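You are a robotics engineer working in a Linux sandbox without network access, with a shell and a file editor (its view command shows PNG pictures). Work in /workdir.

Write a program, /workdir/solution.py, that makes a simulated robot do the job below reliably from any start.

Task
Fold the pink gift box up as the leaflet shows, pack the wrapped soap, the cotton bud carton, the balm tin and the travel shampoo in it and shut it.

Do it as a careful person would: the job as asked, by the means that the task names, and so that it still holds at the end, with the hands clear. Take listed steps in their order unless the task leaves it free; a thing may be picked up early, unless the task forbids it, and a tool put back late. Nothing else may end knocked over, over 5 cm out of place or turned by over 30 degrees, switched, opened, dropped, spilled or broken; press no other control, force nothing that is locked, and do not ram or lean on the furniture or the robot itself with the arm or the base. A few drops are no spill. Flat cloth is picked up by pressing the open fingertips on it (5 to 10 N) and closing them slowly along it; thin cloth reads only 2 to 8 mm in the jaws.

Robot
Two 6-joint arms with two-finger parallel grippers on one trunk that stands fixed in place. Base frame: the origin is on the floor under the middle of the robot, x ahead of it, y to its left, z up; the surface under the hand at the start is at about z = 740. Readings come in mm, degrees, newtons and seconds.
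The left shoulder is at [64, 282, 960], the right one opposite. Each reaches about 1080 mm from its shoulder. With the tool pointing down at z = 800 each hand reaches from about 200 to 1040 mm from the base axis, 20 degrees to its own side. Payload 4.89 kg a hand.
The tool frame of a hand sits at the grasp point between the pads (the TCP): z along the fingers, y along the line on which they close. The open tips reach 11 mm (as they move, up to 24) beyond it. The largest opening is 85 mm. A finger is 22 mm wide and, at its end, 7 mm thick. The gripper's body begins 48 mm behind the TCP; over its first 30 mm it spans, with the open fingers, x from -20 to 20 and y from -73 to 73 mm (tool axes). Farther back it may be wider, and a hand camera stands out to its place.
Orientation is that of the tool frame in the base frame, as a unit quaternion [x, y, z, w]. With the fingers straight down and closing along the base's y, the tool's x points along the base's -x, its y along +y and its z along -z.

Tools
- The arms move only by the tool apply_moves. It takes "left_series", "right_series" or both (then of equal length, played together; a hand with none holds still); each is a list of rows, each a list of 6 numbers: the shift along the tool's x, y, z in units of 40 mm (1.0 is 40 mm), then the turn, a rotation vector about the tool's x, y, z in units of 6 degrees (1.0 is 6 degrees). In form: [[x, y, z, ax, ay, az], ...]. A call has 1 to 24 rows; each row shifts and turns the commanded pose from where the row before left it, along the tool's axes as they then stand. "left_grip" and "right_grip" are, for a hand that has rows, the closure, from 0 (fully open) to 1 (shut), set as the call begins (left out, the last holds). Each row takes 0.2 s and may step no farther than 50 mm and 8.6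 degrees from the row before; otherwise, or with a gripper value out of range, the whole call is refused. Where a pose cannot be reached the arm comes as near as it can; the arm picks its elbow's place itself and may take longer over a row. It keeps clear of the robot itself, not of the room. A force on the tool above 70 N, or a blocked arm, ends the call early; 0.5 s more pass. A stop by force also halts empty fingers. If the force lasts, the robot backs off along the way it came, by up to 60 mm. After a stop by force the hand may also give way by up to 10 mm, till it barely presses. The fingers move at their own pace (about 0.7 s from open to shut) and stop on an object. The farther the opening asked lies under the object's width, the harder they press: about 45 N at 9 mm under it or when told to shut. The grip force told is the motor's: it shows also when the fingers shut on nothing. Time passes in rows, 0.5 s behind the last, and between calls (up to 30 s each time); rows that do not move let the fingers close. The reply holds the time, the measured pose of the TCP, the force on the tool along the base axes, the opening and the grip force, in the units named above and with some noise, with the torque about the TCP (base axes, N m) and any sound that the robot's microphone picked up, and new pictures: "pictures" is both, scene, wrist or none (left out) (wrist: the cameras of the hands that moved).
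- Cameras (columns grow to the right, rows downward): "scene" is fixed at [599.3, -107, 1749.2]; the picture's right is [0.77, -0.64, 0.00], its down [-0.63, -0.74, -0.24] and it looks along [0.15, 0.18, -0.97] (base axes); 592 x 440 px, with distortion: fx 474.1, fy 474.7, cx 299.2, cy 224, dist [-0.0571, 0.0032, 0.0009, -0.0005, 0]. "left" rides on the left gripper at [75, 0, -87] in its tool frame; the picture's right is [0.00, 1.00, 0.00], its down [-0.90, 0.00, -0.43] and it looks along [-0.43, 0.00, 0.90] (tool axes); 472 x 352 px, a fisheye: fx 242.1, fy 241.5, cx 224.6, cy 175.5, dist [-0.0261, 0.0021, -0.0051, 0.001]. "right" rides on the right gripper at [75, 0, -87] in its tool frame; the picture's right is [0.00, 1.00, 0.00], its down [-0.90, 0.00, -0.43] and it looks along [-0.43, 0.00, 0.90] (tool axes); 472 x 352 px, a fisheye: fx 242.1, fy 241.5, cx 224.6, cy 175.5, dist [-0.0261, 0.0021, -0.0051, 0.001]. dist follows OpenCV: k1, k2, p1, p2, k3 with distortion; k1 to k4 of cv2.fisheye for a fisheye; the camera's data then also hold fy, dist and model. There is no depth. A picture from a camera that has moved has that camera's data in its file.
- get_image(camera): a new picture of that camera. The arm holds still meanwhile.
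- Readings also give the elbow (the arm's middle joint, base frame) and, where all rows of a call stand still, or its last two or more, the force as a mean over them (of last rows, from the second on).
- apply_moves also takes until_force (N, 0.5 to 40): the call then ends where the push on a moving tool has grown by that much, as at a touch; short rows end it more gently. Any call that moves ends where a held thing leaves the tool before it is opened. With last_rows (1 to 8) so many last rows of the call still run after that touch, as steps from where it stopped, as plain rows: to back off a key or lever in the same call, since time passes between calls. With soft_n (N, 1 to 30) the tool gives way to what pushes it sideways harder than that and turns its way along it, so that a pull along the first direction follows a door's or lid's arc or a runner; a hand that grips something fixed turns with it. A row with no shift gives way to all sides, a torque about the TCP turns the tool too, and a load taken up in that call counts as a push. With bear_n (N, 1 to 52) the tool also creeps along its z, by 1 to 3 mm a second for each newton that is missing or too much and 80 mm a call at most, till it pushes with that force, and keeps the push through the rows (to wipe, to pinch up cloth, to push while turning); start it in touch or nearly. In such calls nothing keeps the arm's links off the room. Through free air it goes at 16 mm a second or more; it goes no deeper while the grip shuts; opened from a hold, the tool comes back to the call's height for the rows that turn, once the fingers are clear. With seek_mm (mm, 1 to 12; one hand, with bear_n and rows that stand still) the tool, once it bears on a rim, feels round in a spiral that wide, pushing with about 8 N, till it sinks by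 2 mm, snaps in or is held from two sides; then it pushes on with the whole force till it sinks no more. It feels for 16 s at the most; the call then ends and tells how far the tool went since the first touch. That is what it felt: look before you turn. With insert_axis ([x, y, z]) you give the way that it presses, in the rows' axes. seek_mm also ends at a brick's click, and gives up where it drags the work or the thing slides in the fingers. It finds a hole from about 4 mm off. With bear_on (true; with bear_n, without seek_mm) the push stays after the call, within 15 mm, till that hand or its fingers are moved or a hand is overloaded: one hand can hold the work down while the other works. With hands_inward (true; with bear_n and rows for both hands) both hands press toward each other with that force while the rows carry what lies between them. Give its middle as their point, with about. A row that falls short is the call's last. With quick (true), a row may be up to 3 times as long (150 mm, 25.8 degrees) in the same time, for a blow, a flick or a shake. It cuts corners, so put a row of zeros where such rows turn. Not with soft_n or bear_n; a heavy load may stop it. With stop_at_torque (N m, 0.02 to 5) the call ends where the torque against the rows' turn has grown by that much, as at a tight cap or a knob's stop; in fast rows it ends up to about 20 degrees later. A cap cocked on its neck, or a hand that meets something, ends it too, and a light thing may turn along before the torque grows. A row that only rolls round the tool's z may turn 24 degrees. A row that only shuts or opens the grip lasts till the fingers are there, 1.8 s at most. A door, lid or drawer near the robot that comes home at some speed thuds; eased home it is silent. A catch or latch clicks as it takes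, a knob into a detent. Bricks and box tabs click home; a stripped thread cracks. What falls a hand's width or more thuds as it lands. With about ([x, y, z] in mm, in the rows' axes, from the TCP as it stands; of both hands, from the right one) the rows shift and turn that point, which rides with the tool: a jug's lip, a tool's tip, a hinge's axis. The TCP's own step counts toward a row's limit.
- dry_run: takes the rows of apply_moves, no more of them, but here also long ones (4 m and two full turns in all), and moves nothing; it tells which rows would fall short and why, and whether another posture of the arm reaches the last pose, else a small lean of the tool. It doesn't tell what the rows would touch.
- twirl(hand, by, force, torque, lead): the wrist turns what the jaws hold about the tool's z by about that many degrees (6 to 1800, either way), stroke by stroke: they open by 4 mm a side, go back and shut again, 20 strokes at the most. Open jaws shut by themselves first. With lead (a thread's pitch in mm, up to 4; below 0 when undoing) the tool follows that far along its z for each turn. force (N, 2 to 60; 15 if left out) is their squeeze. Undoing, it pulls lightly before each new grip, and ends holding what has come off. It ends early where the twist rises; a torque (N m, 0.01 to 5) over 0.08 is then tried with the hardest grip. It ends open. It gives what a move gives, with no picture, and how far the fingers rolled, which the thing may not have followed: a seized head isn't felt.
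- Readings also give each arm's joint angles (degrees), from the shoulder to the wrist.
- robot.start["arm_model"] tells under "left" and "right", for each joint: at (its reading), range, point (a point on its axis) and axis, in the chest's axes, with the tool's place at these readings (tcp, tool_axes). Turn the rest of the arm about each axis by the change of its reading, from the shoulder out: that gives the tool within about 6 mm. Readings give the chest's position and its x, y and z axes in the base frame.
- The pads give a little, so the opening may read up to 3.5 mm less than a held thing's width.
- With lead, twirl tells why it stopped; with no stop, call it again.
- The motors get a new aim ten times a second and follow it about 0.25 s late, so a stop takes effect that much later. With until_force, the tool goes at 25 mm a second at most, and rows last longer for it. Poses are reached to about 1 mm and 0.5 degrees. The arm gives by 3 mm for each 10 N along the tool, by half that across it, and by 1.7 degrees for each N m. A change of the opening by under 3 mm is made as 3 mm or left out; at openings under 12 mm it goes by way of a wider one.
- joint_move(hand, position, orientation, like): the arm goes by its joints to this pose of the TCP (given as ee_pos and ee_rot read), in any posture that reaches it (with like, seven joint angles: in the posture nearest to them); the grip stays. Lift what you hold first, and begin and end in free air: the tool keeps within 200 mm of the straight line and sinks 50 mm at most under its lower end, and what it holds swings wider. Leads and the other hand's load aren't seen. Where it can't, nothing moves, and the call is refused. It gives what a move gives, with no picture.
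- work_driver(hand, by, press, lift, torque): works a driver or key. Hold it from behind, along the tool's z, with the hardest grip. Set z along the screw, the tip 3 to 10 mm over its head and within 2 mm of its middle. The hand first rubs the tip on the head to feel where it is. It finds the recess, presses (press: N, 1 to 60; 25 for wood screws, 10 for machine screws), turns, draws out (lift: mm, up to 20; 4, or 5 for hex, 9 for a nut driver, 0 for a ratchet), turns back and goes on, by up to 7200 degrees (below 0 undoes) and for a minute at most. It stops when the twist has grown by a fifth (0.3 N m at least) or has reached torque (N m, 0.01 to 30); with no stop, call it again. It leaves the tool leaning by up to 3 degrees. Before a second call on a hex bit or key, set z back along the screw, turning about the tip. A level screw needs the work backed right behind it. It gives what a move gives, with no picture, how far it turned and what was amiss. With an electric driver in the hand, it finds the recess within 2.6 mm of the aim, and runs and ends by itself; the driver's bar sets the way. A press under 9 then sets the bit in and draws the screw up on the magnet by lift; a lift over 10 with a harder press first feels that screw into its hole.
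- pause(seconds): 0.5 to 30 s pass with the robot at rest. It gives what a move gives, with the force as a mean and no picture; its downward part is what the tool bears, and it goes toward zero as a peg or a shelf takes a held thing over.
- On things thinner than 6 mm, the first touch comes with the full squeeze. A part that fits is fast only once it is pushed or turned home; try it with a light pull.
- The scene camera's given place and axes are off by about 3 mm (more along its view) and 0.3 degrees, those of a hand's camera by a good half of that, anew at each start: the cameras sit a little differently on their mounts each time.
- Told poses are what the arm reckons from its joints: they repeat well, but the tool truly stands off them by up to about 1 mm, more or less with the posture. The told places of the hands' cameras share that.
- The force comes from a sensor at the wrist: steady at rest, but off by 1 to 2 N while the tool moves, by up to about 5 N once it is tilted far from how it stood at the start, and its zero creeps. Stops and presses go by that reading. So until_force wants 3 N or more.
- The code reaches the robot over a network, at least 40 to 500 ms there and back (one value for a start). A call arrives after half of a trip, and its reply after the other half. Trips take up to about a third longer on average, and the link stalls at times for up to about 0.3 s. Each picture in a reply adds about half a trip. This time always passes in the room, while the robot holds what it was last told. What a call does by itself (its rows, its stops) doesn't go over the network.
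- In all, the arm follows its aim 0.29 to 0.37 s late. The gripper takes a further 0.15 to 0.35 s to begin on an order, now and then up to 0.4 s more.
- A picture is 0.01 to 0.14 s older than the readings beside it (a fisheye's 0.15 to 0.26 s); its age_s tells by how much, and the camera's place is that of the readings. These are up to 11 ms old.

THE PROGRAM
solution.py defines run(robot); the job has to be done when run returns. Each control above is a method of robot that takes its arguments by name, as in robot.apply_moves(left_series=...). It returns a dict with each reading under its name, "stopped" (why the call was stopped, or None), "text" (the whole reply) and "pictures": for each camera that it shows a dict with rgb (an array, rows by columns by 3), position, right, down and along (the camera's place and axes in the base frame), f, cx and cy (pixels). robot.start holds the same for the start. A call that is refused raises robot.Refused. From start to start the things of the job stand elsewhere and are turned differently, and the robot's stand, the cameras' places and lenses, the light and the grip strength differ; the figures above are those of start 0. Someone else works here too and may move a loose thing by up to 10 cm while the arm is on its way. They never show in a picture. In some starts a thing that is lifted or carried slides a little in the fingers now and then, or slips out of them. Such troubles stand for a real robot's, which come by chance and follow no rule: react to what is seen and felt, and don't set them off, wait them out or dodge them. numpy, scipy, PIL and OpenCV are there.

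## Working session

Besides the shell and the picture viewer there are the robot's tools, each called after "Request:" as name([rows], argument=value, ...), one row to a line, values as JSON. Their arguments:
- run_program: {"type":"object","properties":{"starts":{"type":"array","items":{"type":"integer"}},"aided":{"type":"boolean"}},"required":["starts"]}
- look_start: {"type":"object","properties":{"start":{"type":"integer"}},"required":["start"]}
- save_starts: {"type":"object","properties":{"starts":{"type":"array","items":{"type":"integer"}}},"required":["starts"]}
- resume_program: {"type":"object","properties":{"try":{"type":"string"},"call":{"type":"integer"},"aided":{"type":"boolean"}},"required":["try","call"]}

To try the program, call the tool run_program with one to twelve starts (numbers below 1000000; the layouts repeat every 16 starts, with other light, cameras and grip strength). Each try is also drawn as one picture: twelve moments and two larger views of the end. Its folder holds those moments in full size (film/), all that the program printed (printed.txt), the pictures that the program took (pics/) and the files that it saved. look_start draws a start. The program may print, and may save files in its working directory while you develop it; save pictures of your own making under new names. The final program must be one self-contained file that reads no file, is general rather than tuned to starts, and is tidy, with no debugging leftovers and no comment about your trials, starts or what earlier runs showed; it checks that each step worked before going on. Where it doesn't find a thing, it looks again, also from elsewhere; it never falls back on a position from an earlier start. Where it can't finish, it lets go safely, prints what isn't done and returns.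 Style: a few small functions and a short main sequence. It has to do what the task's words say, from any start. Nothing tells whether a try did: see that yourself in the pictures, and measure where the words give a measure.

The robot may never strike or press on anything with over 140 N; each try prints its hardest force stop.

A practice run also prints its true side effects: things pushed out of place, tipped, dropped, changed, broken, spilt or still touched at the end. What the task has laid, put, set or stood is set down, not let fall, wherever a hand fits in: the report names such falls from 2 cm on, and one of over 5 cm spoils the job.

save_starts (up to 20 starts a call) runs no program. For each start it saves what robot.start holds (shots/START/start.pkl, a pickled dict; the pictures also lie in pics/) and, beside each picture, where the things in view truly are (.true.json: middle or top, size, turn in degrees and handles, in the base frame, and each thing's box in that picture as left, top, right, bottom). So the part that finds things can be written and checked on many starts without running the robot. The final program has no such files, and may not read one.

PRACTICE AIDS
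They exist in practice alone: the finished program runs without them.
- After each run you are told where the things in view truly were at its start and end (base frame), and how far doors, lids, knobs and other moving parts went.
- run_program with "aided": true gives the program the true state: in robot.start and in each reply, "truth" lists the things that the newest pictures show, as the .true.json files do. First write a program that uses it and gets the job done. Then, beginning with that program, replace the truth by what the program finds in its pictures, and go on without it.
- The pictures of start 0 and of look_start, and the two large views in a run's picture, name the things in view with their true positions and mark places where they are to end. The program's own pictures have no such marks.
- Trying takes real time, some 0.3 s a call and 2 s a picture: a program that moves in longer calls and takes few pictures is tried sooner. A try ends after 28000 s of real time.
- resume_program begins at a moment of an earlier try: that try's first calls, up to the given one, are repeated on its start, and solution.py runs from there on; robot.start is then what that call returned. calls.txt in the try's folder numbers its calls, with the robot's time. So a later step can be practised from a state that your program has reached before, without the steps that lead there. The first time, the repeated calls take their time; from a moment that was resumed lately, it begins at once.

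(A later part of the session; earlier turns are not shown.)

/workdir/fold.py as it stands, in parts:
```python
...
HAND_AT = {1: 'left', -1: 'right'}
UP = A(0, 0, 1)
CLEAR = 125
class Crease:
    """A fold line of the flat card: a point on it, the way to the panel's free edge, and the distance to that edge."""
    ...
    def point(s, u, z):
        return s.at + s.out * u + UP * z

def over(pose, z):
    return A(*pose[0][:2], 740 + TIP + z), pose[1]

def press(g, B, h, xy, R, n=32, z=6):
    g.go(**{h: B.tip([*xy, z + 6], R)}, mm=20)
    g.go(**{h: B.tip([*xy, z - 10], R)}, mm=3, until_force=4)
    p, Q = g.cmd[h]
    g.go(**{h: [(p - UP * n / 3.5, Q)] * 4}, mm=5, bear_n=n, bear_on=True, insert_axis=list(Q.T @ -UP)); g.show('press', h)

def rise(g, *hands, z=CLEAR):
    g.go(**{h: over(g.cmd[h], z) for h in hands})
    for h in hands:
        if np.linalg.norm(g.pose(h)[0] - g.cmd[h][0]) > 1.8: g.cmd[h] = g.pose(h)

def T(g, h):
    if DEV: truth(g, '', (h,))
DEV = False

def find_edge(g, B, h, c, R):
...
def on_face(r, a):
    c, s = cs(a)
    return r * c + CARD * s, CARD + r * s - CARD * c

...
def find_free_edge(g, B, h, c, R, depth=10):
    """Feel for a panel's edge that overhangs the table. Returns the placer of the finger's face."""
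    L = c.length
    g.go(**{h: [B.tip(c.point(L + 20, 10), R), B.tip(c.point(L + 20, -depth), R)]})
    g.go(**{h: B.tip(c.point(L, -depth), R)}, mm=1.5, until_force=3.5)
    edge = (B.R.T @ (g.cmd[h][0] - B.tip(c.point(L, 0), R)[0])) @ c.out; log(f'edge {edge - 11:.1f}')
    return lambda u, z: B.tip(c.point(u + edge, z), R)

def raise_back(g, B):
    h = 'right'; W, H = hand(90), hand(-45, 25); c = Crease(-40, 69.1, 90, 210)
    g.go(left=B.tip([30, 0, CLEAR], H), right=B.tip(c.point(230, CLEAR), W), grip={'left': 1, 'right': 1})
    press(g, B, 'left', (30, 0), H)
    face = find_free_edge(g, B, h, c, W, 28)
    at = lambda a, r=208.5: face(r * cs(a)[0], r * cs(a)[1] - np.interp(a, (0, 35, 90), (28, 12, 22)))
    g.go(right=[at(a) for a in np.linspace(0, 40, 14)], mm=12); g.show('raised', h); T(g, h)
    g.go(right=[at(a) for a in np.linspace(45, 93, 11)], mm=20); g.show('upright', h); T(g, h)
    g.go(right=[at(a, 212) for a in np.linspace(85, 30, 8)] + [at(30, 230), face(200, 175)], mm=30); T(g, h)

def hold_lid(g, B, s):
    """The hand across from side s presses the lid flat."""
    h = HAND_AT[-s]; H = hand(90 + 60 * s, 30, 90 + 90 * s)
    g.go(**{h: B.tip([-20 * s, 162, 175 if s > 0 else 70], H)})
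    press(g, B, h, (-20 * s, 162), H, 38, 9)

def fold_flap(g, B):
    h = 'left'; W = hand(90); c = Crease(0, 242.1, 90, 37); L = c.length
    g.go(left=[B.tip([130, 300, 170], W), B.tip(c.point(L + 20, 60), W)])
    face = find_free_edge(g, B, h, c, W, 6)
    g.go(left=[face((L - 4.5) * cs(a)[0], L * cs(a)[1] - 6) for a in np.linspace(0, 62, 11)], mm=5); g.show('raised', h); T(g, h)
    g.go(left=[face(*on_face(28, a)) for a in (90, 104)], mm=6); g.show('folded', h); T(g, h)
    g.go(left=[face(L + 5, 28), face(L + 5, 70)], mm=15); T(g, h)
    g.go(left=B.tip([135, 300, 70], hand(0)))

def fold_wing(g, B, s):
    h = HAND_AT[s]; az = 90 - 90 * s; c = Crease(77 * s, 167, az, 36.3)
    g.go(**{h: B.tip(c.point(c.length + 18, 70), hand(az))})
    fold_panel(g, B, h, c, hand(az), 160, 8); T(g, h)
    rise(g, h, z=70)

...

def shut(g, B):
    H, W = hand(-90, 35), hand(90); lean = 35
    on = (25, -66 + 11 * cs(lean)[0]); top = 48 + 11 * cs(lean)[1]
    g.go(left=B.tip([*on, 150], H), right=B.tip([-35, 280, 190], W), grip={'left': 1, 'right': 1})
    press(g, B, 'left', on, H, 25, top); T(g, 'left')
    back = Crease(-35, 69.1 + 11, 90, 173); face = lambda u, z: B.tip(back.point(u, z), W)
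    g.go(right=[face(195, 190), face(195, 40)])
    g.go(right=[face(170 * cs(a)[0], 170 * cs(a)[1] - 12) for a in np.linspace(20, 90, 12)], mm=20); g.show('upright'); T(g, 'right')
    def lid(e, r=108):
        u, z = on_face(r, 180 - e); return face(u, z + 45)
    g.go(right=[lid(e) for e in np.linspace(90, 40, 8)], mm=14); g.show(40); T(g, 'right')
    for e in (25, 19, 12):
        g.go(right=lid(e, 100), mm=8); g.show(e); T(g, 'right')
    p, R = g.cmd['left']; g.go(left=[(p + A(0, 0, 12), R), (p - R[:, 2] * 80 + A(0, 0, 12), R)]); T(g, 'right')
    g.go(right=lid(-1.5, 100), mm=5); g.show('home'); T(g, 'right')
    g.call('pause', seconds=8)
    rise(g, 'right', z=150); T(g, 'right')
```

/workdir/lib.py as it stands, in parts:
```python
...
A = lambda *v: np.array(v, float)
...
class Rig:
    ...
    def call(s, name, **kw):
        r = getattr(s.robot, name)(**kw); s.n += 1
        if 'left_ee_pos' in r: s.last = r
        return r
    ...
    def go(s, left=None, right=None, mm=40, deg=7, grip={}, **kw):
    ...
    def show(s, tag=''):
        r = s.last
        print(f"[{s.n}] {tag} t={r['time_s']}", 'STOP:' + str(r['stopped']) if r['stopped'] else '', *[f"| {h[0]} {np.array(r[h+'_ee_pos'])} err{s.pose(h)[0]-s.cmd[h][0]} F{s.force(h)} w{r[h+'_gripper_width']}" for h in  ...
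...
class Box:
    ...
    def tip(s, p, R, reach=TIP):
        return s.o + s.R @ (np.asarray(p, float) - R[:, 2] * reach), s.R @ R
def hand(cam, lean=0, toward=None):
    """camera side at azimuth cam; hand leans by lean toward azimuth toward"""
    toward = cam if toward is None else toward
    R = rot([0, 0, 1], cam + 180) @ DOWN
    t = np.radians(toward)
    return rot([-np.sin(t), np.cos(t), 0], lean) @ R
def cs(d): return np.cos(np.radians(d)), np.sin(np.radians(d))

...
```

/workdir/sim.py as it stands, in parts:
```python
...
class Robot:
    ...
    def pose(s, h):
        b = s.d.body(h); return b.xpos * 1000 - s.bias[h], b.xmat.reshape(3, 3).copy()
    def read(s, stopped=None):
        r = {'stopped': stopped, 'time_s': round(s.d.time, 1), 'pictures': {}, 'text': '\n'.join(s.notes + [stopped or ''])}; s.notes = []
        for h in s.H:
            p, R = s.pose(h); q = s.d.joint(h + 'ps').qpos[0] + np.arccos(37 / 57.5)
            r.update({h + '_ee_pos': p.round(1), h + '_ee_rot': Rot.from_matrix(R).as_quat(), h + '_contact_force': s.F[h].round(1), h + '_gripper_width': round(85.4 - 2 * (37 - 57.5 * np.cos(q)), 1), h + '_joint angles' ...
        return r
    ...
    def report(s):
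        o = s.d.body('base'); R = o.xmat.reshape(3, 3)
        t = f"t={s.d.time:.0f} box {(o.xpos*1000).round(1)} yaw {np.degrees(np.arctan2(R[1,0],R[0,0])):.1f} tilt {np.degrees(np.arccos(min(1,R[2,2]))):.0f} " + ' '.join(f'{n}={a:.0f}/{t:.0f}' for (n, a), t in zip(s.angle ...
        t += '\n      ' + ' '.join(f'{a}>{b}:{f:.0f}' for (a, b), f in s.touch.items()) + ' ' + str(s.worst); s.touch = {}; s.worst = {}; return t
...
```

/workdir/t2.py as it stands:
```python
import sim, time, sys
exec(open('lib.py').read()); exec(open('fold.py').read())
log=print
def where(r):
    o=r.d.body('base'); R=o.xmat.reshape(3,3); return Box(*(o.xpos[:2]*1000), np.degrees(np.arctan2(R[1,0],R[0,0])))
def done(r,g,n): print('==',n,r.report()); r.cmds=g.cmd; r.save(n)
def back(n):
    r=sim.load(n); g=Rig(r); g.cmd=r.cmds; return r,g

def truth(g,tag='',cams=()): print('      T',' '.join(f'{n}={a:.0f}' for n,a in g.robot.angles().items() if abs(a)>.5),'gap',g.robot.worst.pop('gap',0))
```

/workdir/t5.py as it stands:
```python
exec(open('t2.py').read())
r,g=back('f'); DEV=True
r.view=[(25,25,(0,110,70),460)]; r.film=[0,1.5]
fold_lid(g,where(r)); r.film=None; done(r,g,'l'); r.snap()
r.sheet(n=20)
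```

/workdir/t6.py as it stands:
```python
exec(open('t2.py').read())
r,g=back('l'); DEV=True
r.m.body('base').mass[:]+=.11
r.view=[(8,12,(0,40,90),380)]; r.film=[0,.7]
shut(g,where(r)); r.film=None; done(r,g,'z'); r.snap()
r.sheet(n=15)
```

View /workdir/start0/pics/000_scene.png

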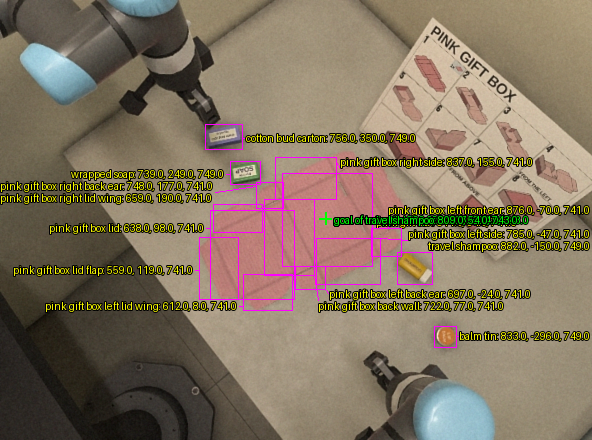

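```bash
cd /workdir && python - <<'E'
import re
s=open('fold.py').read()
a=s.index('def raise_back'); b=s.index('def fold_wing')
s=s[:a]+'''def raise_back(g, B):
    h = 'right'; W, H = hand(0, 45, 180), hand(-45, 25); c = Crease(-50, 69.1, 90, 190)
    def at(a, out=0):
        u, z = on_face(c.length, a)
        return B.tip(c.point(u + 10 * cs(a)[1], z - 32 * cs(a)[0]) + A(-out, 0, 0), W)
    g.go(left=B.tip([30, 0, CLEAR], H), right=over(at(0, 40), CLEAR), grip={'left': 1, 'right': 1})
    press(g, B, 'left', (30, 0), H)
    g.go(right=[at(0, 40), at(0)], mm=25)
    g.go(right=[at(a) for a in np.linspace(0, 45, 10)[1:]], mm=20); g.show('raised', h); T(g, h)
    g.go(right=[at(a) for a in np.linspace(50, 95, 10)], mm=25); g.show('upright', h); T(g, h)
    g.go(right=[at(a) for a in np.linspace(85, 25, 7)] + [at(25, 100), over(at(25, 100), 190)], mm=40); T(g, h)

def hold_lid(g, B, s):
    """The hand across from side s presses the lid flat."""
    h = HAND_AT[-s]; H = hand(90 + 90 * s, 30, 90 + 110 * s)
    g.go(**{h: B.tip([-20 * s, 167, 175 if s > 0 else 70], H)})
    press(g, B, h, (-20 * s, 167), H, 38, 9)

def fold_flap(g, B):
    h = 'left'; W = hand(90, 20, 0); c = Crease(-20, 242.1, 90, 37); L = c.length
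    g.go(left=[B.tip([130, 300, 170], W), B.tip(c.point(L + 20, 60), W)])
    face = find_free_edge(g, B, h, c, W, 8)
    g.go(left=[face((L - 4.5) * cs(a)[0], L * cs(a)[1] - 8) for a in np.linspace(0, 62, 11)], mm=5); g.show('raised', h); T(g, h)
    g.go(left=[face(*on_face(25, a)) for a in (90, 106)], mm=6); g.show('folded', h); T(g, h)
    g.go(left=[face(L + 5, 28), face(L + 5, 70)], mm=15); T(g, h)
    g.go(left=B.tip([135, 300, 70], hand(0)))

'''+s[b:]
open('fold.py','w').write(s)
s=open('t2.py').read()
s=s.replace("'gap',g.robot.worst.pop('gap',0))","'gap',g.robot.worst.pop('gap',0),g.robot.report().split(' R=')[0])")
open('t2.py','w').write(s)
E
time python t5.py 2>&1 | cut -c1-260
```

```text
[4] press | l e[0.2 0.1 9. ] F[-3.5 -3.5 29.4] 
[6] raised | r e[-0.5 -0.2 -0.1] F[-1.9 -1.7 -0.2] 
      T R=91 L=90 Rbe=98 Lbe=97 Rfe=90 Lfe=90 front=89 top=95 inner=84 back=38 lid=10 Lw=-1 flap=1 gap 51 t=160 box [615.8  -1.1 741.5] yaw 90.0 tilt 0
[7] upright | r e[-0.2  0.1  0. ] F[-0.7  0.2  0.4] 
      T R=91 L=90 Rbe=98 Lbe=97 Rfe=90 Lfe=90 front=89 top=95 inner=84 back=90 lid=5 Lw=-1 flap=1 gap 164 t=162 box [615.9  -1.1 741.6] yaw 89.9 tilt 0
      T R=91 L=90 Rbe=98 Lbe=97 Rfe=90 Lfe=90 front=89 top=95 inner=84 back=49 Lw=-1 flap=1 gap 168 t=165 box [615.9  -1.1 741.6] yaw 89.9 tilt 0
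[13] press | r e[ 0.2 -0.4  9.6] F[-2.3  5.6 38.1] 
      T R=91 L=90 Rbe=98 Lbe=97 Rfe=90 Lfe=90 front=89 top=95 inner=83 back=40 flap=1 gap 125 t=177 box [600.   -1.6 786.1] yaw 90.0 tilt 40
edge -1.3
[18] raised | l e[-1.5 -0.4  1.1] F[-6.3 -1.8  3.4] 
      T R=91 L=90 Rbe=98 Lbe=97 Rfe=90 Lfe=90 front=89 top=95 inner=83 back=40 flap=64 gap 39 t=186 box [601.3  -4.6 786.4] yaw 89.3 tilt 40
[19] folded | l e[-1.  -0.2  1.2] F[-3.8 -1.2  3.5] 
      T R=91 L=90 Rbe=98 Lbe=97 Rfe=90 Lfe=90 front=89 top=95 inner=83 back=40 flap=102 gap 26 t=188 box [601.7  -4.9 786.1] yaw 89.2 tilt 40
      T R=91 L=90 Rbe=98 Lbe=97 Rfe=90 Lfe=90 front=89 top=95 inner=83 back=40 flap=60 gap 34 t=189 box [602.   -5.4 785.6] yaw 89.0 tilt 40
floor -0.3 edge 1.7
[27] bite | l e[-0.2  4.7  0.2] F[-0.7 19.9  0.9] 
      T R=91 L=90 Rbe=98 Lbe=97 Rfe=90 Lfe=90 front=89 top=95 inner=83 back=41 Rw=19 flap=60 gap 93 t=199 box [601.1  -8.4 786.9] yaw 88.2 tilt 41
      T R=91 L=90 Rbe=98 Lbe=97 Rfe=90 Lfe=90 front=89 top=95 inner=83 back=40 Rw=7 flap=60 gap 120 t=201 box [601.6  -8.5 786.4] yaw 88.1 tilt 40
[29] raised | l e[-0.1  1.3  1.3] F[-0.6  5.6  3.5] 
      T R=91 L=90 Rbe=98 Lbe=97 Rfe=90 Lfe=90 front=89 top=95 inner=83 back=40 Rw=64 flap=60 gap 108 t=203 box [601.9  -8.8 786.1] yaw 87.9 tilt 40
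[30] folded | l e[-0.2 -0.1  1.5] F[-0.7  0.1  3.9] 
      T R=91 L=90 Rbe=98 Lbe=97 Rfe=90 Lfe=90 front=89 top=95 inner=83 back=40 Rw=157 flap=60 gap 65 t=206 box [602.2  -9.1 785.9] yaw 87.7 tilt 40
      T R=91 L=90 Rbe=98 Lbe=97 Rfe=90 Lfe=90 front=89 top=95 inner=83 back=40 Rw=93 flap=60 gap 65 t=210 box [602.5  -9.8 785.8] yaw 87.4 tilt 40
[37] press | l e[ 0.2  0.6 10.6] F[-1.9 -5.3 38.1] 
floor -0.3 edge -2.9
[44] bite | r e[ 0.  -4.6 -0. ] F[  0.3 -19.    0.2] 
      T R=91 L=90 Rbe=98 Lbe=97 Rfe=90 Lfe=90 front=89 top=95 inner=83 back=45 Rw=93 Lw=17 flap=60 gap 78 t=223 box [600.3  -4.7 790.1] yaw 88.0 tilt 45
      T R=91 L=90 Rbe=98 Lbe=97 Rfe=90 Lfe=90 front=89 top=95 inner=83 back=43 Rw=93 Lw=5 flap=60 gap 115 t=224 box [601.4  -3.9 789.2] yaw 88.4 tilt 44
[46] raised | r e[ 0.1 -1.6  1.6] F[ 0.4 -6.3  4.1] 
      T R=91 L=90 Rbe=98 Lbe=97 Rfe=90 Lfe=90 front=89 top=95 inner=83 back=44 Rw=93 Lw=62 flap=60 gap 103 t=227 box [601.4  -3.3 789.4] yaw 88.6 tilt 44
[47] folded | r e[0.1 0.1 1.7] F[0.1 0.8 4.8] 
      T R=91 L=90 Rbe=98 Lbe=97 Rfe=90 Lfe=90 front=89 top=95 inner=83 back=43 Rw=93 Lw=156 flap=60 gap 60 t=230 box [602.5  -2.4 788.4] yaw 89.0 tilt 43
      T R=91 L=90 Rbe=98 Lbe=97 Rfe=90 Lfe=90 front=89 top=95 inner=83 back=43 Rw=93 Lw=92 flap=60 gap 60 t=234 box [602.7  -0.7 788.6] yaw 89.7 tilt 43
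[54] press | r e[ 0.4 -0.1 -3.5] F[ 1.5  0.1 12.1] 
== l t=242 box [621.6   1.4 741.6] yaw 90.6 tilt 0 R=91/159 L=90/159 Rbe=98/167 Lbe=97/165 Rfe=90/151 Lfe=90/149 front=89/91 top=96/100 inner=83/85 back=39/90 lid=-1/10 Rw=93/157 Lw=92/157 flap=60/102
      l_pad>lid:38 r_pad>base:4 {'x': 63, 'z': 67, 'q6': 60, 'gap': 42}
real	0m11.449s
user	0m10.996s
sys	0m0.231s
```

```bash
cd /workdir && python - <<'E'
s=open('fold.py').read()
s=s.replace("""    g.go(left=B.tip([*on, 150], H), right=B.tip([-35, 280, 190], W), grip={'left': 1, 'right': 1})
""","""    g.go(left=[B.tip([150, 0, 190], hand(0)), B.tip([*on, 150], H)], right=[B.tip([-150, 100, 190], hand(135)), B.tip([-35, 280, 190], W)], grip={'left': 1, 'right': 1})
""")
open('fold.py','w').write(s)
E
time python t6.py 2>&1 | cut -c1-260
```

```text
[4] press | l e[0.4 0.2 6.8] F[-4.   0.8 25. ] 
      T R=91 L=90 Rbe=98 Lbe=97 Rfe=90 Lfe=90 front=89 top=98 inner=81 back=40 lid=-1 Rw=93 Lw=92 flap=60 gap 63 t=250 box [621.6   1.5 741.8] yaw 90.6 tilt 0
[6] upright | l e[1.  0.6 6.8] F[-1.8  2.4 24.5] | r e[-0.2  0.   0.1] F[-0.8  0.4  0.4] 
      T R=91 L=90 Rbe=98 Lbe=97 Rfe=90 Lfe=90 front=89 top=98 inner=81 back=86 lid=4 Rw=93 Lw=92 flap=60 gap 97 t=254 box [621.7   1.8 742.8] yaw 90.6 tilt 1
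[7] 40 | l e[1.1 0.7 6.8] F[-1.3  2.5 20.7] | r e[-0.3  0.3  0.4] F[-1.3  1.   1.3] 
      T R=91 L=90 Rbe=98 Lbe=97 Rfe=90 Lfe=90 front=89 top=98 inner=81 back=90 lid=49 Rw=93 Lw=92 flap=60 gap 46 t=256 box [621.7   1.9 743. ] yaw 90.5 tilt 1
[8] 25 | l e[1.6 0.8 6.7] F[ 0.4  3.3 25.6] | r e[-1.4 -0.2  2.5] F[-5.3 -0.6  6.7] 
      T R=91 L=90 Rbe=90 Lbe=89 Rfe=90 Lfe=90 front=89 top=97 inner=81 back=83 lid=71 Rw=92 Lw=92 flap=7 gap 41 t=257 box [623.    1.2 741.6] yaw 91.4 tilt 0
[9] 19 | l e[1.4 0.8 6.7] F[-0.3  3.2 24.1] | r e[-0.5 -0.1  3. ] F[-1.8 -0.2  8.3] 
      T R=91 L=90 Rbe=90 Lbe=90 Rfe=90 Lfe=90 front=89 top=98 inner=81 back=85 lid=75 Rw=92 Lw=91 flap=-19 gap 38 t=258 box [623.    1.2 741.6] yaw 91.4 tilt 0
[10] 12 | l e[1.5 0.8 6.7] F[ 0.1  2.9 23.2] | r e[-0.3 -0.1  5.4] F[-1.  -0.1 17. ] 
      T R=91 L=90 Rbe=90 Lbe=90 Rfe=90 Lfe=90 front=89 top=98 inner=81 back=85 lid=80 Rw=91 Lw=90 flap=-41 gap 36 t=259 box [623.    1.2 741.6] yaw 91.4 tilt 0
      T R=91 L=90 Rbe=90 Lbe=90 Rfe=90 Lfe=90 front=89 top=97 inner=81 back=85 lid=79 Rw=91 Lw=90 flap=48 gap 40 t=260 box [620.5   1.5 741.6] yaw 93.3 tilt 0
[12] home | l e[2.6 0.6 6.1] F[0. 0. 0.] | r e[ 0.  -0.   8.7] F[0.8 0.1 8.5] 
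      T R=91 L=90 Rbe=90 Lbe=90 Rfe=90 Lfe=90 front=89 top=97 inner=81 back=87 lid=89 Rw=91 Lw=90 flap=24 gap 59 t=261 box [620.5   1.5 741.6] yaw 93.3 tilt 0
      T R=91 L=90 Rbe=90 Lbe=90 Rfe=90 Lfe=90 front=89 top=97 inner=81 back=52 lid=53 Rw=91 Lw=90 flap=52 gap 93 t=263 box [620.5   1.4 741.6] yaw 93.3 tilt 0
== z t=263 box [620.5   1.4 741.6] yaw 93.3 tilt 0 R=91/159 L=90/159 Rbe=90/167 Lbe=90/165 Rfe=90/151 Lfe=90/149 front=89/91 top=97/100 inner=81/85 back=52/91 lid=53/89 Rw=91/157 Lw=90/157 flap=52/102
       {}
real	0m2.889s
user	0m2.944s
sys	0m0.085s
```

View /workdir/v/a.png

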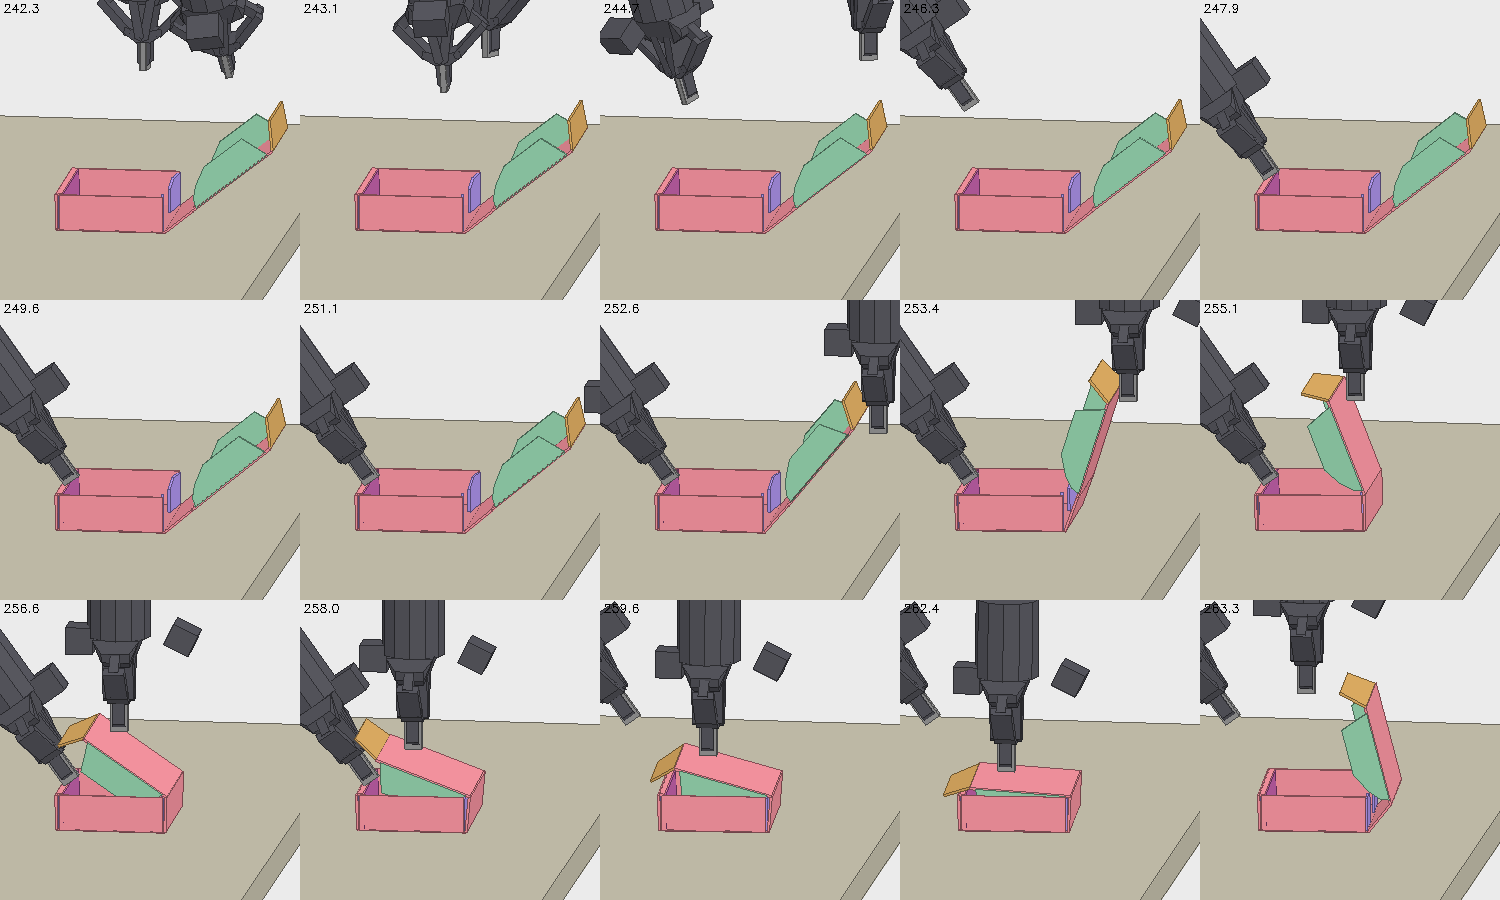

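```bash
cd /workdir && python - <<'E'
s=open('fold.py').read()
a=s.index("    g.go(left=[face(*on_face(25, a)) for a in (90, 106)]"); b=s.index('def fold_wing')
s=s[:a]+'''    g.go(left=face(*on_face(25, 95)), mm=6)
    W = hand(90); c = Crease(35, 242.1 + 11, 90, 37); face = lambda u, z: B.tip(c.point(u, z), W)
    g.go(left=[face(*on_face(28, a)) for a in np.linspace(95, 172, 6)], mm=8); g.show('folded', h); T(g, h)
    g.call('pause', seconds=10)
    g.go(left=[face(*on_face(28, a)) for a in np.linspace(172, 90, 4)] + [face(20, 28), face(20, 70)], mm=10); T(g, h)
    g.go(left=B.tip([135, 300, 70], hand(0)))

'''+s[b:]
a=s.index("    for e in (25, 19, 12):")
s=s[:a]+'''    p, R = g.cmd['left']; g.go(left=[(p + A(0, 0, 12), R), (p - R[:, 2] * 80 + A(0, 0, 12), R)]); T(g, 'right')
    for e in (30, 20, 12, 5):
        g.go(right=lid(e, 100), mm=8); g.show(e); T(g, 'right')
    g.go(right=lid(-2, 100), mm=5); g.show('home'); T(g, 'right')
    g.call('pause', seconds=8)
    g.go(right=lid(5, 100), mm=5); g.show(5); T(g, 'right')
    rise(g, 'right', z=190); T(g, 'right')
'''
s=s.replace("np.linspace(90, 40, 8)], mm=14); g.show(40)","np.linspace(90, 50, 6)], mm=14); g.show(50)")
open('fold.py','w').write(s)
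E
python t5.py 2>&1 | cut -c1-260 | sed 's/R=9.*inner=8[0-9]//' | sed -n '8,14p;28,40p';  python t6.py 2>&1 | cut -c1-260| sed 's/R=9.*inner=8[0-9]//'
```

```text
      T  back=40 flap=1 gap 125 t=177 box [600.   -1.6 786.1] yaw 90.0 tilt 40
edge -1.3
[18] raised | l e[-1.5 -0.4  1.1] F[-6.3 -1.8  3.4] 
      T  back=40 flap=64 gap 39 t=186 box [601.3  -4.6 786.4] yaw 89.3 tilt 40
[20] folded | l e[ 0.3 -0.1  2. ] F[ 1.9 -0.7  6. ] 
      T  back=40 flap=165 gap 10 t=190 box [601.9  -5.6 785.8] yaw 88.9 tilt 40
      T  back=40 flap=98 gap 10 t=194 box [602.2  -7.1 785.7] yaw 88.4 tilt 40
      T  back=44 Rw=93 Lw=7 flap=98 gap 115 t=229 box [601.3  -5.3 789.5] yaw 87.8 tilt 44
[48] raised | r e[ 0.1 -1.6  1.5] F[ 0.6 -6.2  4. ] 
      T  back=44 Rw=93 Lw=62 flap=98 gap 103 t=232 box [601.4  -4.6 789.6] yaw 88.0 tilt 44
[49] folded | r e[0.1 0.1 1.8] F[0.3 0.7 4.8] 
      T  back=43 Rw=93 Lw=156 flap=98 gap 60 t=235 box [602.7  -3.7 788.5] yaw 88.4 tilt 43
      T  back=43 Rw=93 Lw=92 flap=98 gap 60 t=238 box [602.9  -1.9 788.6] yaw 89.2 tilt 43
[56] press | r e[ 0.4  0.  -3.4] F[ 1.6  0.  12.5] 
== l t=247 box [621.8   0.1 741.6] yaw 90.1 tilt 0 /85 back=39/90 lid=-1/10 Rw=93/158 Lw=92/156 flap=96/167
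      l_pad>lid:39 r_pad>base:6 {'x': 63, 'z': 67, 'q6': 60, 'gap': 42}
[4] press | l e[0.4 0.2 6.7] F[-3.9  1.  24.9] 
      T  back=40 lid=-1 Rw=93 Lw=92 flap=96 gap 63 t=255 box [621.9   0.2 741.9] yaw 90.1 tilt 0
[6] upright | l e[1.  0.6 6.7] F[-1.7  2.4 21.1] | r e[-0.2  0.1  0.1] F[-0.8  0.3  0.4] 
      T  back=86 lid=4 Rw=93 Lw=92 flap=96 gap 95 t=259 box [621.9   0.5 742.9] yaw 90.1 tilt 1
[7] 50 | l e[1.2 0.6 6.7] F[-1.2  2.4 24.4] | r e[-0.4  0.2  0.6] F[-1.6  1.1  1.8] 
      T  back=90 lid=38 Rw=93 Lw=92 flap=96 gap 55 t=262 box [621.9   0.6 743.1] yaw 90.0 tilt 1
      T  back=90 lid=36 Rw=93 Lw=92 flap=96 gap 57 t=262 box [627.9  -0.5 741.6] yaw 92.3 tilt 0
[9] 30 | l e[1.5 0.5 6.5] F[0. 0. 0.] | r e[-0.1  0.   0.7] F[-0.3  0.2  2. ] 
      T  back=90 lid=57 Rw=93 Lw=92 flap=96 gap 102 t=264 box [628.   -0.4 741.6] yaw 92.4 tilt 0
[10] 20 | l e[1.5 0.5 6.5] F[0. 0. 0.] | r e[0.  0.1 0.6] F[0.1 0.5 1.6] 
      T  back=90 lid=68 Rw=93 Lw=92 flap=96 gap 90 t=265 box [628.   -0.4 741.6] yaw 92.4 tilt 0
[11] 12 | l e[1.5 0.5 6.5] F[0. 0. 0.] | r e[-0.8  0.1  4.4] F[-3.4  0.3 11.8] 
      T  back=90 lid=74 Rw=93 Lw=92 flap=96 gap 78 t=265 box [628.1  -0.5 741.5] yaw 92.5 tilt 0
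[12] 5 | l e[1.5 0.5 6.5] F[0. 0. 0.] | r e[-2.5 -0.2 16.2] F[-9.8 -0.7 41.8] 
      T  back=90 lid=74 Rw=93 Lw=92 flap=96 gap 67 t=266 box [628.5  -0.6 741.5] yaw 92.6 tilt 0
[13] home | l e[1.5 0.5 6.5] F[0. 0. 0.] | r e[-2.8 -0.6 28.1] F[-10.6  -2.3  73.2] 
      T  back=90 lid=74 Rw=93 Lw=92 flap=96 gap 55 t=267 box [628.8  -0.8 741.5] yaw 92.6 tilt 0
[15] 5 | l e[1.5 0.5 6.5] F[0. 0. 0.] | r e[-1.8 -1.1 16.1] F[-4.3 -5.7 41.7] 
      T  back=90 lid=74 Rw=93 Lw=92 flap=96 gap 59 t=269 box [629.2  -1.3 741.5] yaw 92.6 tilt 0
      T  back=47 lid=40 Rw=93 Lw=92 flap=96 gap 96 t=270 box [630.2  -1.3 741.6] yaw 93.0 tilt 0
== z t=270 box [630.2  -1.3 741.6] yaw 93.0 tilt 0 /85 back=47/91 lid=40/74 Rw=93/158 Lw=92/156 flap=96/167
       {}
```

```bash
cd /workdir && python - <<'E'
s=open('fold.py').read()
s=s.replace("H, W = hand(-90, 35), hand(90); lean = 35","lean = 15; H, W = hand(-90, lean), hand(90)")
s=s.replace("on = (25, -66 + 11 * cs(lean)[0]); top = 48 + 11 * cs(lean)[1]","on = (25, -58 - 11 * cs(lean)[0]); top = 48")
a=s.index("    p, R = g.cmd['left']; g.go(left=[(p + A(0, 0, 12), R)")
s=s[:a]+'''    for e in (35, 25, 18, 11):
        g.go(right=lid(e, 90), mm=8, until_force=15); g.show(e); T(g, 'right')
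    p, R = g.cmd['left']; g.go(left=[(p + A(0, 0, 12), R), (p + A(0, 0, 30) - B.R[:, 1] * 70, R)]); T(g, 'right')
    g.go(right=lid(-4, 90), mm=5, until_force=20); g.show('home'); T(g, 'right')
    g.call('pause', seconds=8)
    g.go(right=lid(5, 90), mm=5); g.show(5); T(g, 'right')
    rise(g, 'right', z=190); T(g, 'right')
'''
s=s.replace("""np.linspace(95, 172, 6)], mm=8)""","np.linspace(95, FLAP, 6)], mm=8)").replace("np.linspace(172, 90, 4)","np.linspace(FLAP, 90, 4)").replace("DEV = False","DEV = False\nFLAP = 140")
open('fold.py','w').write(s)
E
python t5.py 2>&1 | cut -c1-260 | sed 's/R=9.*inner=8[0-9]//' | tail -2;  python t6.py 2>&1 | cut -c1-260| sed 's/R=9.*inner=8[0-9]//'
```

```text
== l t=247 box [621.8   0.2 741.6] yaw 90.2 tilt 0 /85 back=39/90 lid=-1/10 Rw=93/158 Lw=92/156 flap=77/132
      l_pad>lid:40 r_pad>base:8 {'x': 63, 'z': 67, 'q6': 60, 'gap': 42}
[4] press | l e[0.3 0.2 6.9] F[-2.   1.1 24.7] 
      T  back=40 lid=-1 Rw=93 Lw=92 flap=77 gap 63 t=254 box [621.8   0.3 741.7] yaw 90.2 tilt 0
[6] upright | l e[0.8 0.5 6.8] F[ 0.2  2.3 24.2] | r e[-0.  -0.  -1.3] F[-0.8  0.4  0.4] 
      T  back=87 lid=4 Rw=93 Lw=92 flap=78 gap 48 t=258 box [621.9   0.5 742.5] yaw 90.1 tilt 1
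[7] 50 | l e[1.  0.5 6.8] F[ 0.6  1.7 23.7] | r e[-0.2  0.2 -0.9] F[-1.6  1.5  1.8] 
      T  back=90 lid=39 Rw=93 Lw=92 flap=77 gap 20 t=261 box [621.9   0.6 742.8] yaw 90.1 tilt 1
[8] 35 | l e[0.5 0.5 6.8] F[-0.8  2.  24. ] | r e[-0.4 -0.   2.7] F[-2.8  0.1 12. ] 
      T  back=90 lid=53 Rw=93 Lw=92 flap=75 gap 18 t=264 box [621.9   0.7 741.6] yaw 90.1 tilt 0
[9] 25 | l e[1.1 0.5 6.6] F[ 0.9  2.  23.6] | r e[0. 0. 0.] F[-2.3  0.4  1.3] TOUCH
      T  back=90 lid=53 Rw=93 Lw=92 flap=75 gap 17 t=264 box [621.9   0.7 741.6] yaw 90.0 tilt 0
[10] 18 | l e[1.  0.5 6.6] F[ 1.4  1.7 23.7] | r e[0. 0. 0.] F[-0.2  0.2  2.7] TOUCH
      T  back=90 lid=53 Rw=93 Lw=92 flap=74 gap 17 t=265 box [621.9   0.7 741.6] yaw 90.0 tilt 0
[11] 11 | l e[1.  0.5 6.6] F[ 0.9  1.8 23.7] | r e[0. 0. 0.] F[-1.9  0.4  1.3] TOUCH
      T  back=90 lid=53 Rw=93 Lw=92 flap=73 gap 17 t=266 box [621.9   0.7 741.6] yaw 90.0 tilt 0
      T  back=90 lid=52 Rw=93 Lw=92 flap=62 gap 19 t=267 box [622.2   0.7 741.6] yaw 90.7 tilt 0
[13] home | l e[1.1 0.5 6.4] F[0. 0. 0.] | r e[0. 0. 0.] F[-0.8 -0.1  6.5] TOUCH
      T  back=90 lid=86 Rw=93 Lw=92 flap=33 gap 36 t=272 box [623.3   0.6 741.6] yaw 90.9 tilt 0
[15] 5 | l e[1.1 0.5 6.4] F[0. 0. 0.] | r e[-0.2 -0.1 -0.1] F[-1.7 -0.2  6.3] 
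      T  back=90 lid=84 Rw=93 Lw=92 flap=42 gap 35 t=274 box [624.7   0.7 741.6] yaw 91.1 tilt 0
      T  back=52 lid=52 Rw=93 Lw=92 flap=64 gap 35 t=275 box [624.7   0.6 741.5] yaw 91.2 tilt 0
== z t=275 box [624.7   0.6 741.5] yaw 91.2 tilt 0 /85 back=52/91 lid=52/87 Rw=93/158 Lw=92/156 flap=64/132
       {}
```

```bash
cd /workdir && python - <<'E'
s=open('fold.py').read()
s=s.replace("lean = 15; H, W = hand(-90, lean), hand(90)","lean = 35; H, W = hand(-90, lean), hand(90)")
s=s.replace("on = (25, -58 - 11 * cs(lean)[0]); top = 48","on = (10, -66 + 11 * cs(lean)[0]); top = 48 + 11 * cs(lean)[1]")
s=s.replace("-35, 280, 190","-10, 280, 190").replace("Crease(-35, 69.1 + 11","Crease(-10, 69.1 + 11")
a=s.index("    g.go(right=[lid(e) for e in np.linspace(90, 50, 6)]")
s=s[:a]+'''    g.go(right=[lid(e, r) for e, r in zip(np.linspace(90, 35, 8), np.linspace(108, 95, 8))], mm=14); g.show(35); T(g, 'right')
    p, R = g.cmd['left']; g.go(left=[(p + A(0, 0, 14), R), (p - R[:, 2] * 80 + A(0, 0, 14), R)]); T(g, 'left')
    for e in (25, 18, 11, 5):
        g.go(right=lid(e, 88), mm=8, until_force=15); g.show(e); T(g, 'left')
    g.go(right=lid(-4, 88), mm=5, until_force=20); g.show('home'); T(g, 'left')
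    g.call('pause', seconds=8)
    g.go(right=lid(5, 88), mm=5); g.show(5); T(g, 'left')
    rise(g, 'right', z=190); T(g, 'left')
'''
s=s.replace("FLAP = 140","FLAP = 178")
open('fold.py','w').write(s)
E
python t5.py 2>&1 | cut -c1-260 | sed 's/R=9.*inner=8[0-9]//' | tail -2;  python t6.py 2>&1 | cut -c1-260| sed 's/R=9.*inner=8[0-9]//'
```

```text
== l t=248 box [621.8  -0.3 741.6] yaw 90.0 tilt 0 /85 back=39/90 lid=-1/10 Rw=93/158 Lw=92/157 flap=96/173
      l_pad>lid:38 r_coupler>top:5 r_pad>base:5 {'x': 63, 'z': 67, 'q6': 60, 'gap': 42}
[4] press | l e[0.4 0.1 6.8] F[-3.8  0.4 23.2] 
      T  back=40 lid=-1 Rw=93 Lw=92 flap=96 gap 63 t=256 box [621.8  -0.3 741.9] yaw 90.0 tilt 0
[6] upright | l e[0.9 0.2 6.7] F[-1.9  1.1 23.9] | r e[-0.2  0.1  0.1] F[-0.8  0.3  0.4] 
      T  back=86 lid=4 Rw=93 Lw=92 flap=96 gap 62 t=260 box [621.9  -0.2 742.8] yaw 89.9 tilt 1
[7] 35 | l e[0.3 0.3 6.7] F[-4.5  1.3 26.8] | r e[-0.2  0.   0.7] F[-0.7  0.2  1.9] 
      T  back=90 lid=54 Rw=93 Lw=92 flap=96 gap 25 t=263 box [621.8  -0.1 741.6] yaw 89.9 tilt 0
      T  back=90 lid=54 Rw=93 Lw=92 flap=96 gap 26 t=264 box [621.9  -0.1 741.6] yaw 89.9 tilt 0
[9] 25 | l e[0.8 0.2 6.4] F[0. 0. 0.] | r e[0.1 0.  0.7] F[ 0.2 -0.   1.9] 
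      T  back=90 lid=64 Rw=93 Lw=92 flap=96 gap 75 t=266 box [621.9  -0.1 741.6] yaw 89.9 tilt 0
[10] 18 | l e[0.8 0.2 6.4] F[0. 0. 0.] | r e[0.1 0.  0.7] F[ 0.3 -0.1  1.8] 
      T  back=90 lid=71 Rw=93 Lw=92 flap=96 gap 70 t=267 box [621.9  -0.1 741.6] yaw 89.9 tilt 0
[11] 11 | l e[0.8 0.2 6.4] F[0. 0. 0.] | r e[0. 0. 0.] F[-0.6 -0.   1.4] TOUCH
      T  back=90 lid=73 Rw=93 Lw=92 flap=96 gap 63 t=268 box [622.   -0.1 741.6] yaw 89.9 tilt 0
[12] 5 | l e[0.8 0.2 6.4] F[0. 0. 0.] | r e[0. 0. 0.] F[-0.6 -0.   1.4] TOUCH
      T  back=90 lid=73 Rw=93 Lw=92 flap=96 gap 65 t=268 box [622.1  -0.1 741.6] yaw 89.9 tilt 0
[13] home | l e[0.8 0.2 6.4] F[0. 0. 0.] | r e[0. 0. 0.] F[-0.5 -0.   1.4] TOUCH
      T  back=90 lid=73 Rw=93 Lw=92 flap=96 gap 63 t=269 box [622.2  -0.1 741.6] yaw 89.9 tilt 0
[15] 5 | l e[0.8 0.2 6.4] F[0. 0. 0.] | r e[-2.1 -0.2 15.8] F[-10.1  -0.7  56.5] 
      T  back=90 lid=74 Rw=93 Lw=92 flap=95 gap 54 t=272 box [622.9  -0.2 741.4] yaw 90.0 tilt 0
      T  back=47 lid=40 Rw=93 Lw=92 flap=96 gap 85 t=273 box [624.2  -0.2 741.6] yaw 90.2 tilt 0
== z t=273 box [624.2  -0.2 741.6] yaw 90.2 tilt 0 /85 back=47/90 lid=40/74 Rw=93/158 Lw=92/157 flap=96/173
       {}
```

```bash
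cd /workdir && python - <<'E'
s=open('fold.py').read()
s=s.replace("lean = 35; H","lean = 42; H").replace("on = (10, -66","on = (15, -67")
s=s.replace("-10, 280, 190","-15, 280, 190").replace("Crease(-10, 69.1 + 11","Crease(-15, 69.1 + 11")
a=s.index("    p, R = g.cmd['left']; g.go(left=[(p + A(0, 0, 14), R)")
s=s[:a]+'''    for e in (25, 18, 12):
        g.go(right=lid(e, 92), mm=8, until_force=15); g.show(e); T(g, 'right')
    p, R = g.cmd['left']; g.go(left=[(p + A(0, 0, 10) - B.R[:, 1] * 3, R), (p + A(0, 0, 25) - B.R[:, 1] * 70, R)]); T(g, 'left')
    g.go(right=lid(5, 92), mm=5, until_force=15); g.show(5); T(g, 'left')
    g.go(right=lid(-4, 92), mm=5, until_force=20); g.show('home'); T(g, 'left')
    g.call('pause', seconds=8)
    p, R = g.cmd['right']; g.go(right=(p + UP * 10, R), mm=5); g.show(5); T(g, 'left')
    rise(g, 'right', z=190); T(g, 'left')
'''
s=s.replace("FLAP = 178","FLAP = 165")
open('fold.py','w').write(s)
E
python t5.py 2>&1 | cut -c1-260 | sed 's/R=9.*inner=8[0-9]//' | tail -2;  python t6.py 2>&1 | cut -c1-260| sed 's/R=9.*inner=8[0-9]//'
```

```text
== l t=247 box [621.8  -0.1 741.6] yaw 90.1 tilt 0 /85 back=39/90 lid=-1/10 Rw=93/158 Lw=92/156 flap=92/159
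      l_pad>lid:38 r_pad>base:6 l_coupler>flap:0 {'x': 63, 'z': 67, 'q6': 60, 'gap': 42}
[4] press | l e[0.6 0.2 6.8] F[-3.2  0.6 22.1] 
      T  back=40 lid=-1 Rw=93 Lw=92 flap=92 gap 63 t=255 box [621.9  -0.  742.1] yaw 90.1 tilt 0
[6] upright | l e[1.1 0.4 6.8] F[-1.2  1.6 19.4] | r e[-0.2  0.1  0.1] F[-0.8  0.3  0.4] 
      T  back=86 lid=4 Rw=93 Lw=92 flap=92 gap 100 t=259 box [621.9   0.1 743. ] yaw 90.1 tilt 1
[7] 35 | l e[0.3 0.5 6.8] F[-4.   1.8 24.4] | r e[-0.2  0.1  0.7] F[-0.7  0.3  1.9] 
      T  back=90 lid=54 Rw=93 Lw=92 flap=92 gap 102 t=262 box [621.9   0.3 741.6] yaw 90.0 tilt 0
[8] 25 | l e[0.4 0.5 6.7] F[-2.4  1.7 23.8] | r e[-1.3  0.1  4.3] F[-3.2  0.1 13. ] 
      T  back=90 lid=62 Rw=93 Lw=92 flap=92 gap 87 t=264 box [621.9   0.3 741.6] yaw 90.0 tilt 0
[9] 18 | l e[0.4 0.5 6.8] F[-3.7  1.6 23.6] | r e[0. 0. 0.] F[-0.7  0.2  1.7] TOUCH
      T  back=90 lid=61 Rw=93 Lw=92 flap=92 gap 81 t=264 box [621.9   0.3 741.7] yaw 90.0 tilt 0
[10] 12 | l e[0.4 0.4 6.7] F[-3.7  1.6 23.6] | r e[0. 0. 0.] F[-0.7  0.2  1.7] TOUCH
      T  back=90 lid=61 Rw=93 Lw=92 flap=92 gap 85 t=265 box [621.9   0.3 741.7] yaw 90.0 tilt 0
      T  back=90 lid=61 Rw=93 Lw=92 flap=85 gap 91 t=266 box [622.3   0.4 741.5] yaw 90.0 tilt 0
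[12] 5 | l e[0.6 0.4 6.2] F[0. 0. 0.] | r e[0. 0. 0.] F[-0.5 -0.   1.4] TOUCH
      T  back=90 lid=73 Rw=93 Lw=92 flap=85 gap 76 t=268 box [622.4   0.4 741.6] yaw 90.0 tilt 0
[13] home | l e[0.6 0.4 6.2] F[0. 0. 0.] | r e[0. 0. 0.] F[-0.5 -0.   1.4] TOUCH
      T  back=90 lid=73 Rw=93 Lw=92 flap=85 gap 72 t=269 box [622.5   0.3 741.6] yaw 90.1 tilt 0
[15] 5 | l e[0.6 0.4 6.2] F[0. 0. 0.] | r e[0.1 0.  0. ] F[-0.3 -0.   1.3] 
      T  back=90 lid=67 Rw=93 Lw=92 flap=85 gap 85 t=271 box [623.2   0.3 741.6] yaw 90.2 tilt 0
      T  back=47 lid=40 Rw=93 Lw=92 flap=85 gap 122 t=272 box [623.3   0.2 741.6] yaw 90.3 tilt 0
== z t=272 box [623.3   0.2 741.6] yaw 90.3 tilt 0 /85 back=47/90 lid=40/73 Rw=93/158 Lw=92/156 flap=85/159
       {}
```

```bash
cd /workdir && python - <<'E'
s=open('fold.py').read()
a=s.index("def shut")
s=s[:a]+'''def shut(g, B):
    lean = 35; H, W = hand(-90, lean), hand(90); Y = B.R[:, 1]
    def corner(y, z): return B.tip([20, y - 11 * cs(lean)[0], z - 11 * cs(lean)[1]], H)
    on = (20, -66 + 11 * cs(lean)[0]); top = 48 + 11 * cs(lean)[1]
    g.go(left=[B.tip([150, 0, 190], hand(0)), B.tip([*on, 150], H)], right=[B.tip([-150, 100, 190], hand(135)), B.tip([-25, 280, 190], W)], grip={'left': 1, 'right': 1})
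    press(g, B, 'left', on, H, 25, top); T(g, 'left')
    back = Crease(-25, 69.1 + 11, 90, 173); face = lambda u, z: B.tip(back.point(u, z), W)
    g.go(right=[face(195, 190), face(195, 40)])
    g.go(right=[face(170 * cs(a)[0], 170 * cs(a)[1] - 12) for a in np.linspace(20, 90, 12)], mm=20); g.show('upright'); T(g, 'right')
    def lid(e, r=88):
        u, z = on_face(r, 180 - e); return face(u, z + 45)
    g.go(right=[lid(e, r) for e, r in zip(np.linspace(90, 38, 8), np.linspace(108, 90, 8))], mm=14); g.show(38); T(g, 'right')
    p, R = g.cmd['left']; g.go(left=[(p + UP * 13, R), corner(-85, 66)]); g.cmd['left'] = g.pose('left')
    g.go(right=lid(20), mm=8, until_force=12); g.show(20); T(g, 'right')
    g.go(left=[corner(-85, 63), corner(-53, 63)], mm=8); g.show('tuck'); T(g, 'right')
    g.go(left=[corner(-53, 63), corner(-56, 63)], right=[lid(16), lid(11)], mm=4, until_force=15); g.show(11); T(g, 'right')
    g.go(left=[corner(-90, 70), corner(-130, 110)])
    g.go(right=lid(5), mm=5, until_force=15); g.show(5); T(g, 'left')
    g.go(right=lid(-6), mm=5, until_force=20); g.show('home'); T(g, 'left')
    g.call('pause', seconds=8)
    p, R = g.cmd['right']; g.go(right=(p + UP * 10, R), mm=5); g.show(5); T(g, 'left')
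    rise(g, 'right', z=190); T(g, 'left')
'''
open('fold.py','w').write(s)
E
python t6.py 2>&1 | cut -c1-260| sed 's/R=9.*inner=8[0-9]//'
```

```text
[4] press | l e[0.4 0.2 6.7] F[-3.8  0.8 22.5] 
      T  back=40 lid=-1 Rw=93 Lw=92 flap=92 gap 63 t=255 box [621.9   0.  741.9] yaw 90.1 tilt 0
[6] upright | l e[1.  0.6 6.7] F[-1.9  2.2 25.8] | r e[-0.2  0.1  0.1] F[-0.8  0.3  0.4] 
      T  back=86 lid=4 Rw=93 Lw=92 flap=92 gap 82 t=259 box [621.9   0.3 742.9] yaw 90.1 tilt 1
[7] 38 | l e[0.2 0.6 6.7] F[-4.7  2.2 24.9] | r e[-0.3  0.1  0.7] F[-0.9  0.2  2.3] 
      T  back=90 lid=51 Rw=93 Lw=92 flap=92 gap 44 t=261 box [621.8   0.4 741.6] yaw 90.0 tilt 0
[9] 20 | l e[ 0.   0.  -0.1] F[0. 0. 0.] | r e[-0.   0.1  0.7] F[-0.1 -0.1  1.8] 
      T  back=90 lid=69 Rw=93 Lw=92 flap=92 gap 46 t=265 box [622.2   0.4 741.6] yaw 90.1 tilt 0
[10] tuck | l e[ 0.2  0.1 -0.2] F[ 1.4  0.  -0.8] | r e[-0.2 -0.   1. ] F[-1.  -0.1  2.8] 
      T  back=90 lid=69 Rw=93 Lw=92 flap=109 gap 39 t=266 box [622.2   0.4 741.6] yaw 90.2 tilt 0
[11] 11 | l e[ 0.7  0.1 -0.5] F[ 2.8  0.1 -1.6] | r e[-0.6  0.1  1.4] F[-2.4  0.1  3.9] 
      T  back=90 lid=78 Rw=93 Lw=92 flap=103 gap 37 t=268 box [621.9   0.5 741.6] yaw 90.5 tilt 0
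[13] 5 | l e[-0.1  0.  -0.1] F[0. 0. 0.] | r e[-0.6  0.1  1.9] F[0.  0.  1.3] 
      T  back=89 lid=84 Rw=93 Lw=92 flap=94 gap 49 t=269 box [621.9   0.5 741.6] yaw 90.5 tilt 0
[14] home | l e[-0.1  0.  -0.1] F[0. 0. 0.] | r e[-0.5  0.1  5.4] F[ 0.4 -0.1 10.4] 
      T  back=88 lid=95 Rw=93 Lw=92 flap=94 gap 52 t=271 box [621.9   0.5 741.6] yaw 90.5 tilt 0
[16] 5 | l e[-0.1  0.  -0.1] F[0. 0. 0.] | r e[-0.7  0.1  2. ] F[-0.2 -0.2  1.3] 
      T  back=88 lid=90 Rw=93 Lw=92 flap=94 gap 58 t=273 box [621.8   0.5 741.6] yaw 90.5 tilt 0
      T  back=50 lid=55 Rw=93 Lw=92 flap=94 gap 96 t=274 box [621.9   0.5 741.5] yaw 90.6 tilt 0
== z t=274 box [621.9   0.5 741.5] yaw 90.6 tilt 0 /85 back=50/90 lid=55/95 Rw=93/158 Lw=92/156 flap=94/159
       {}
```

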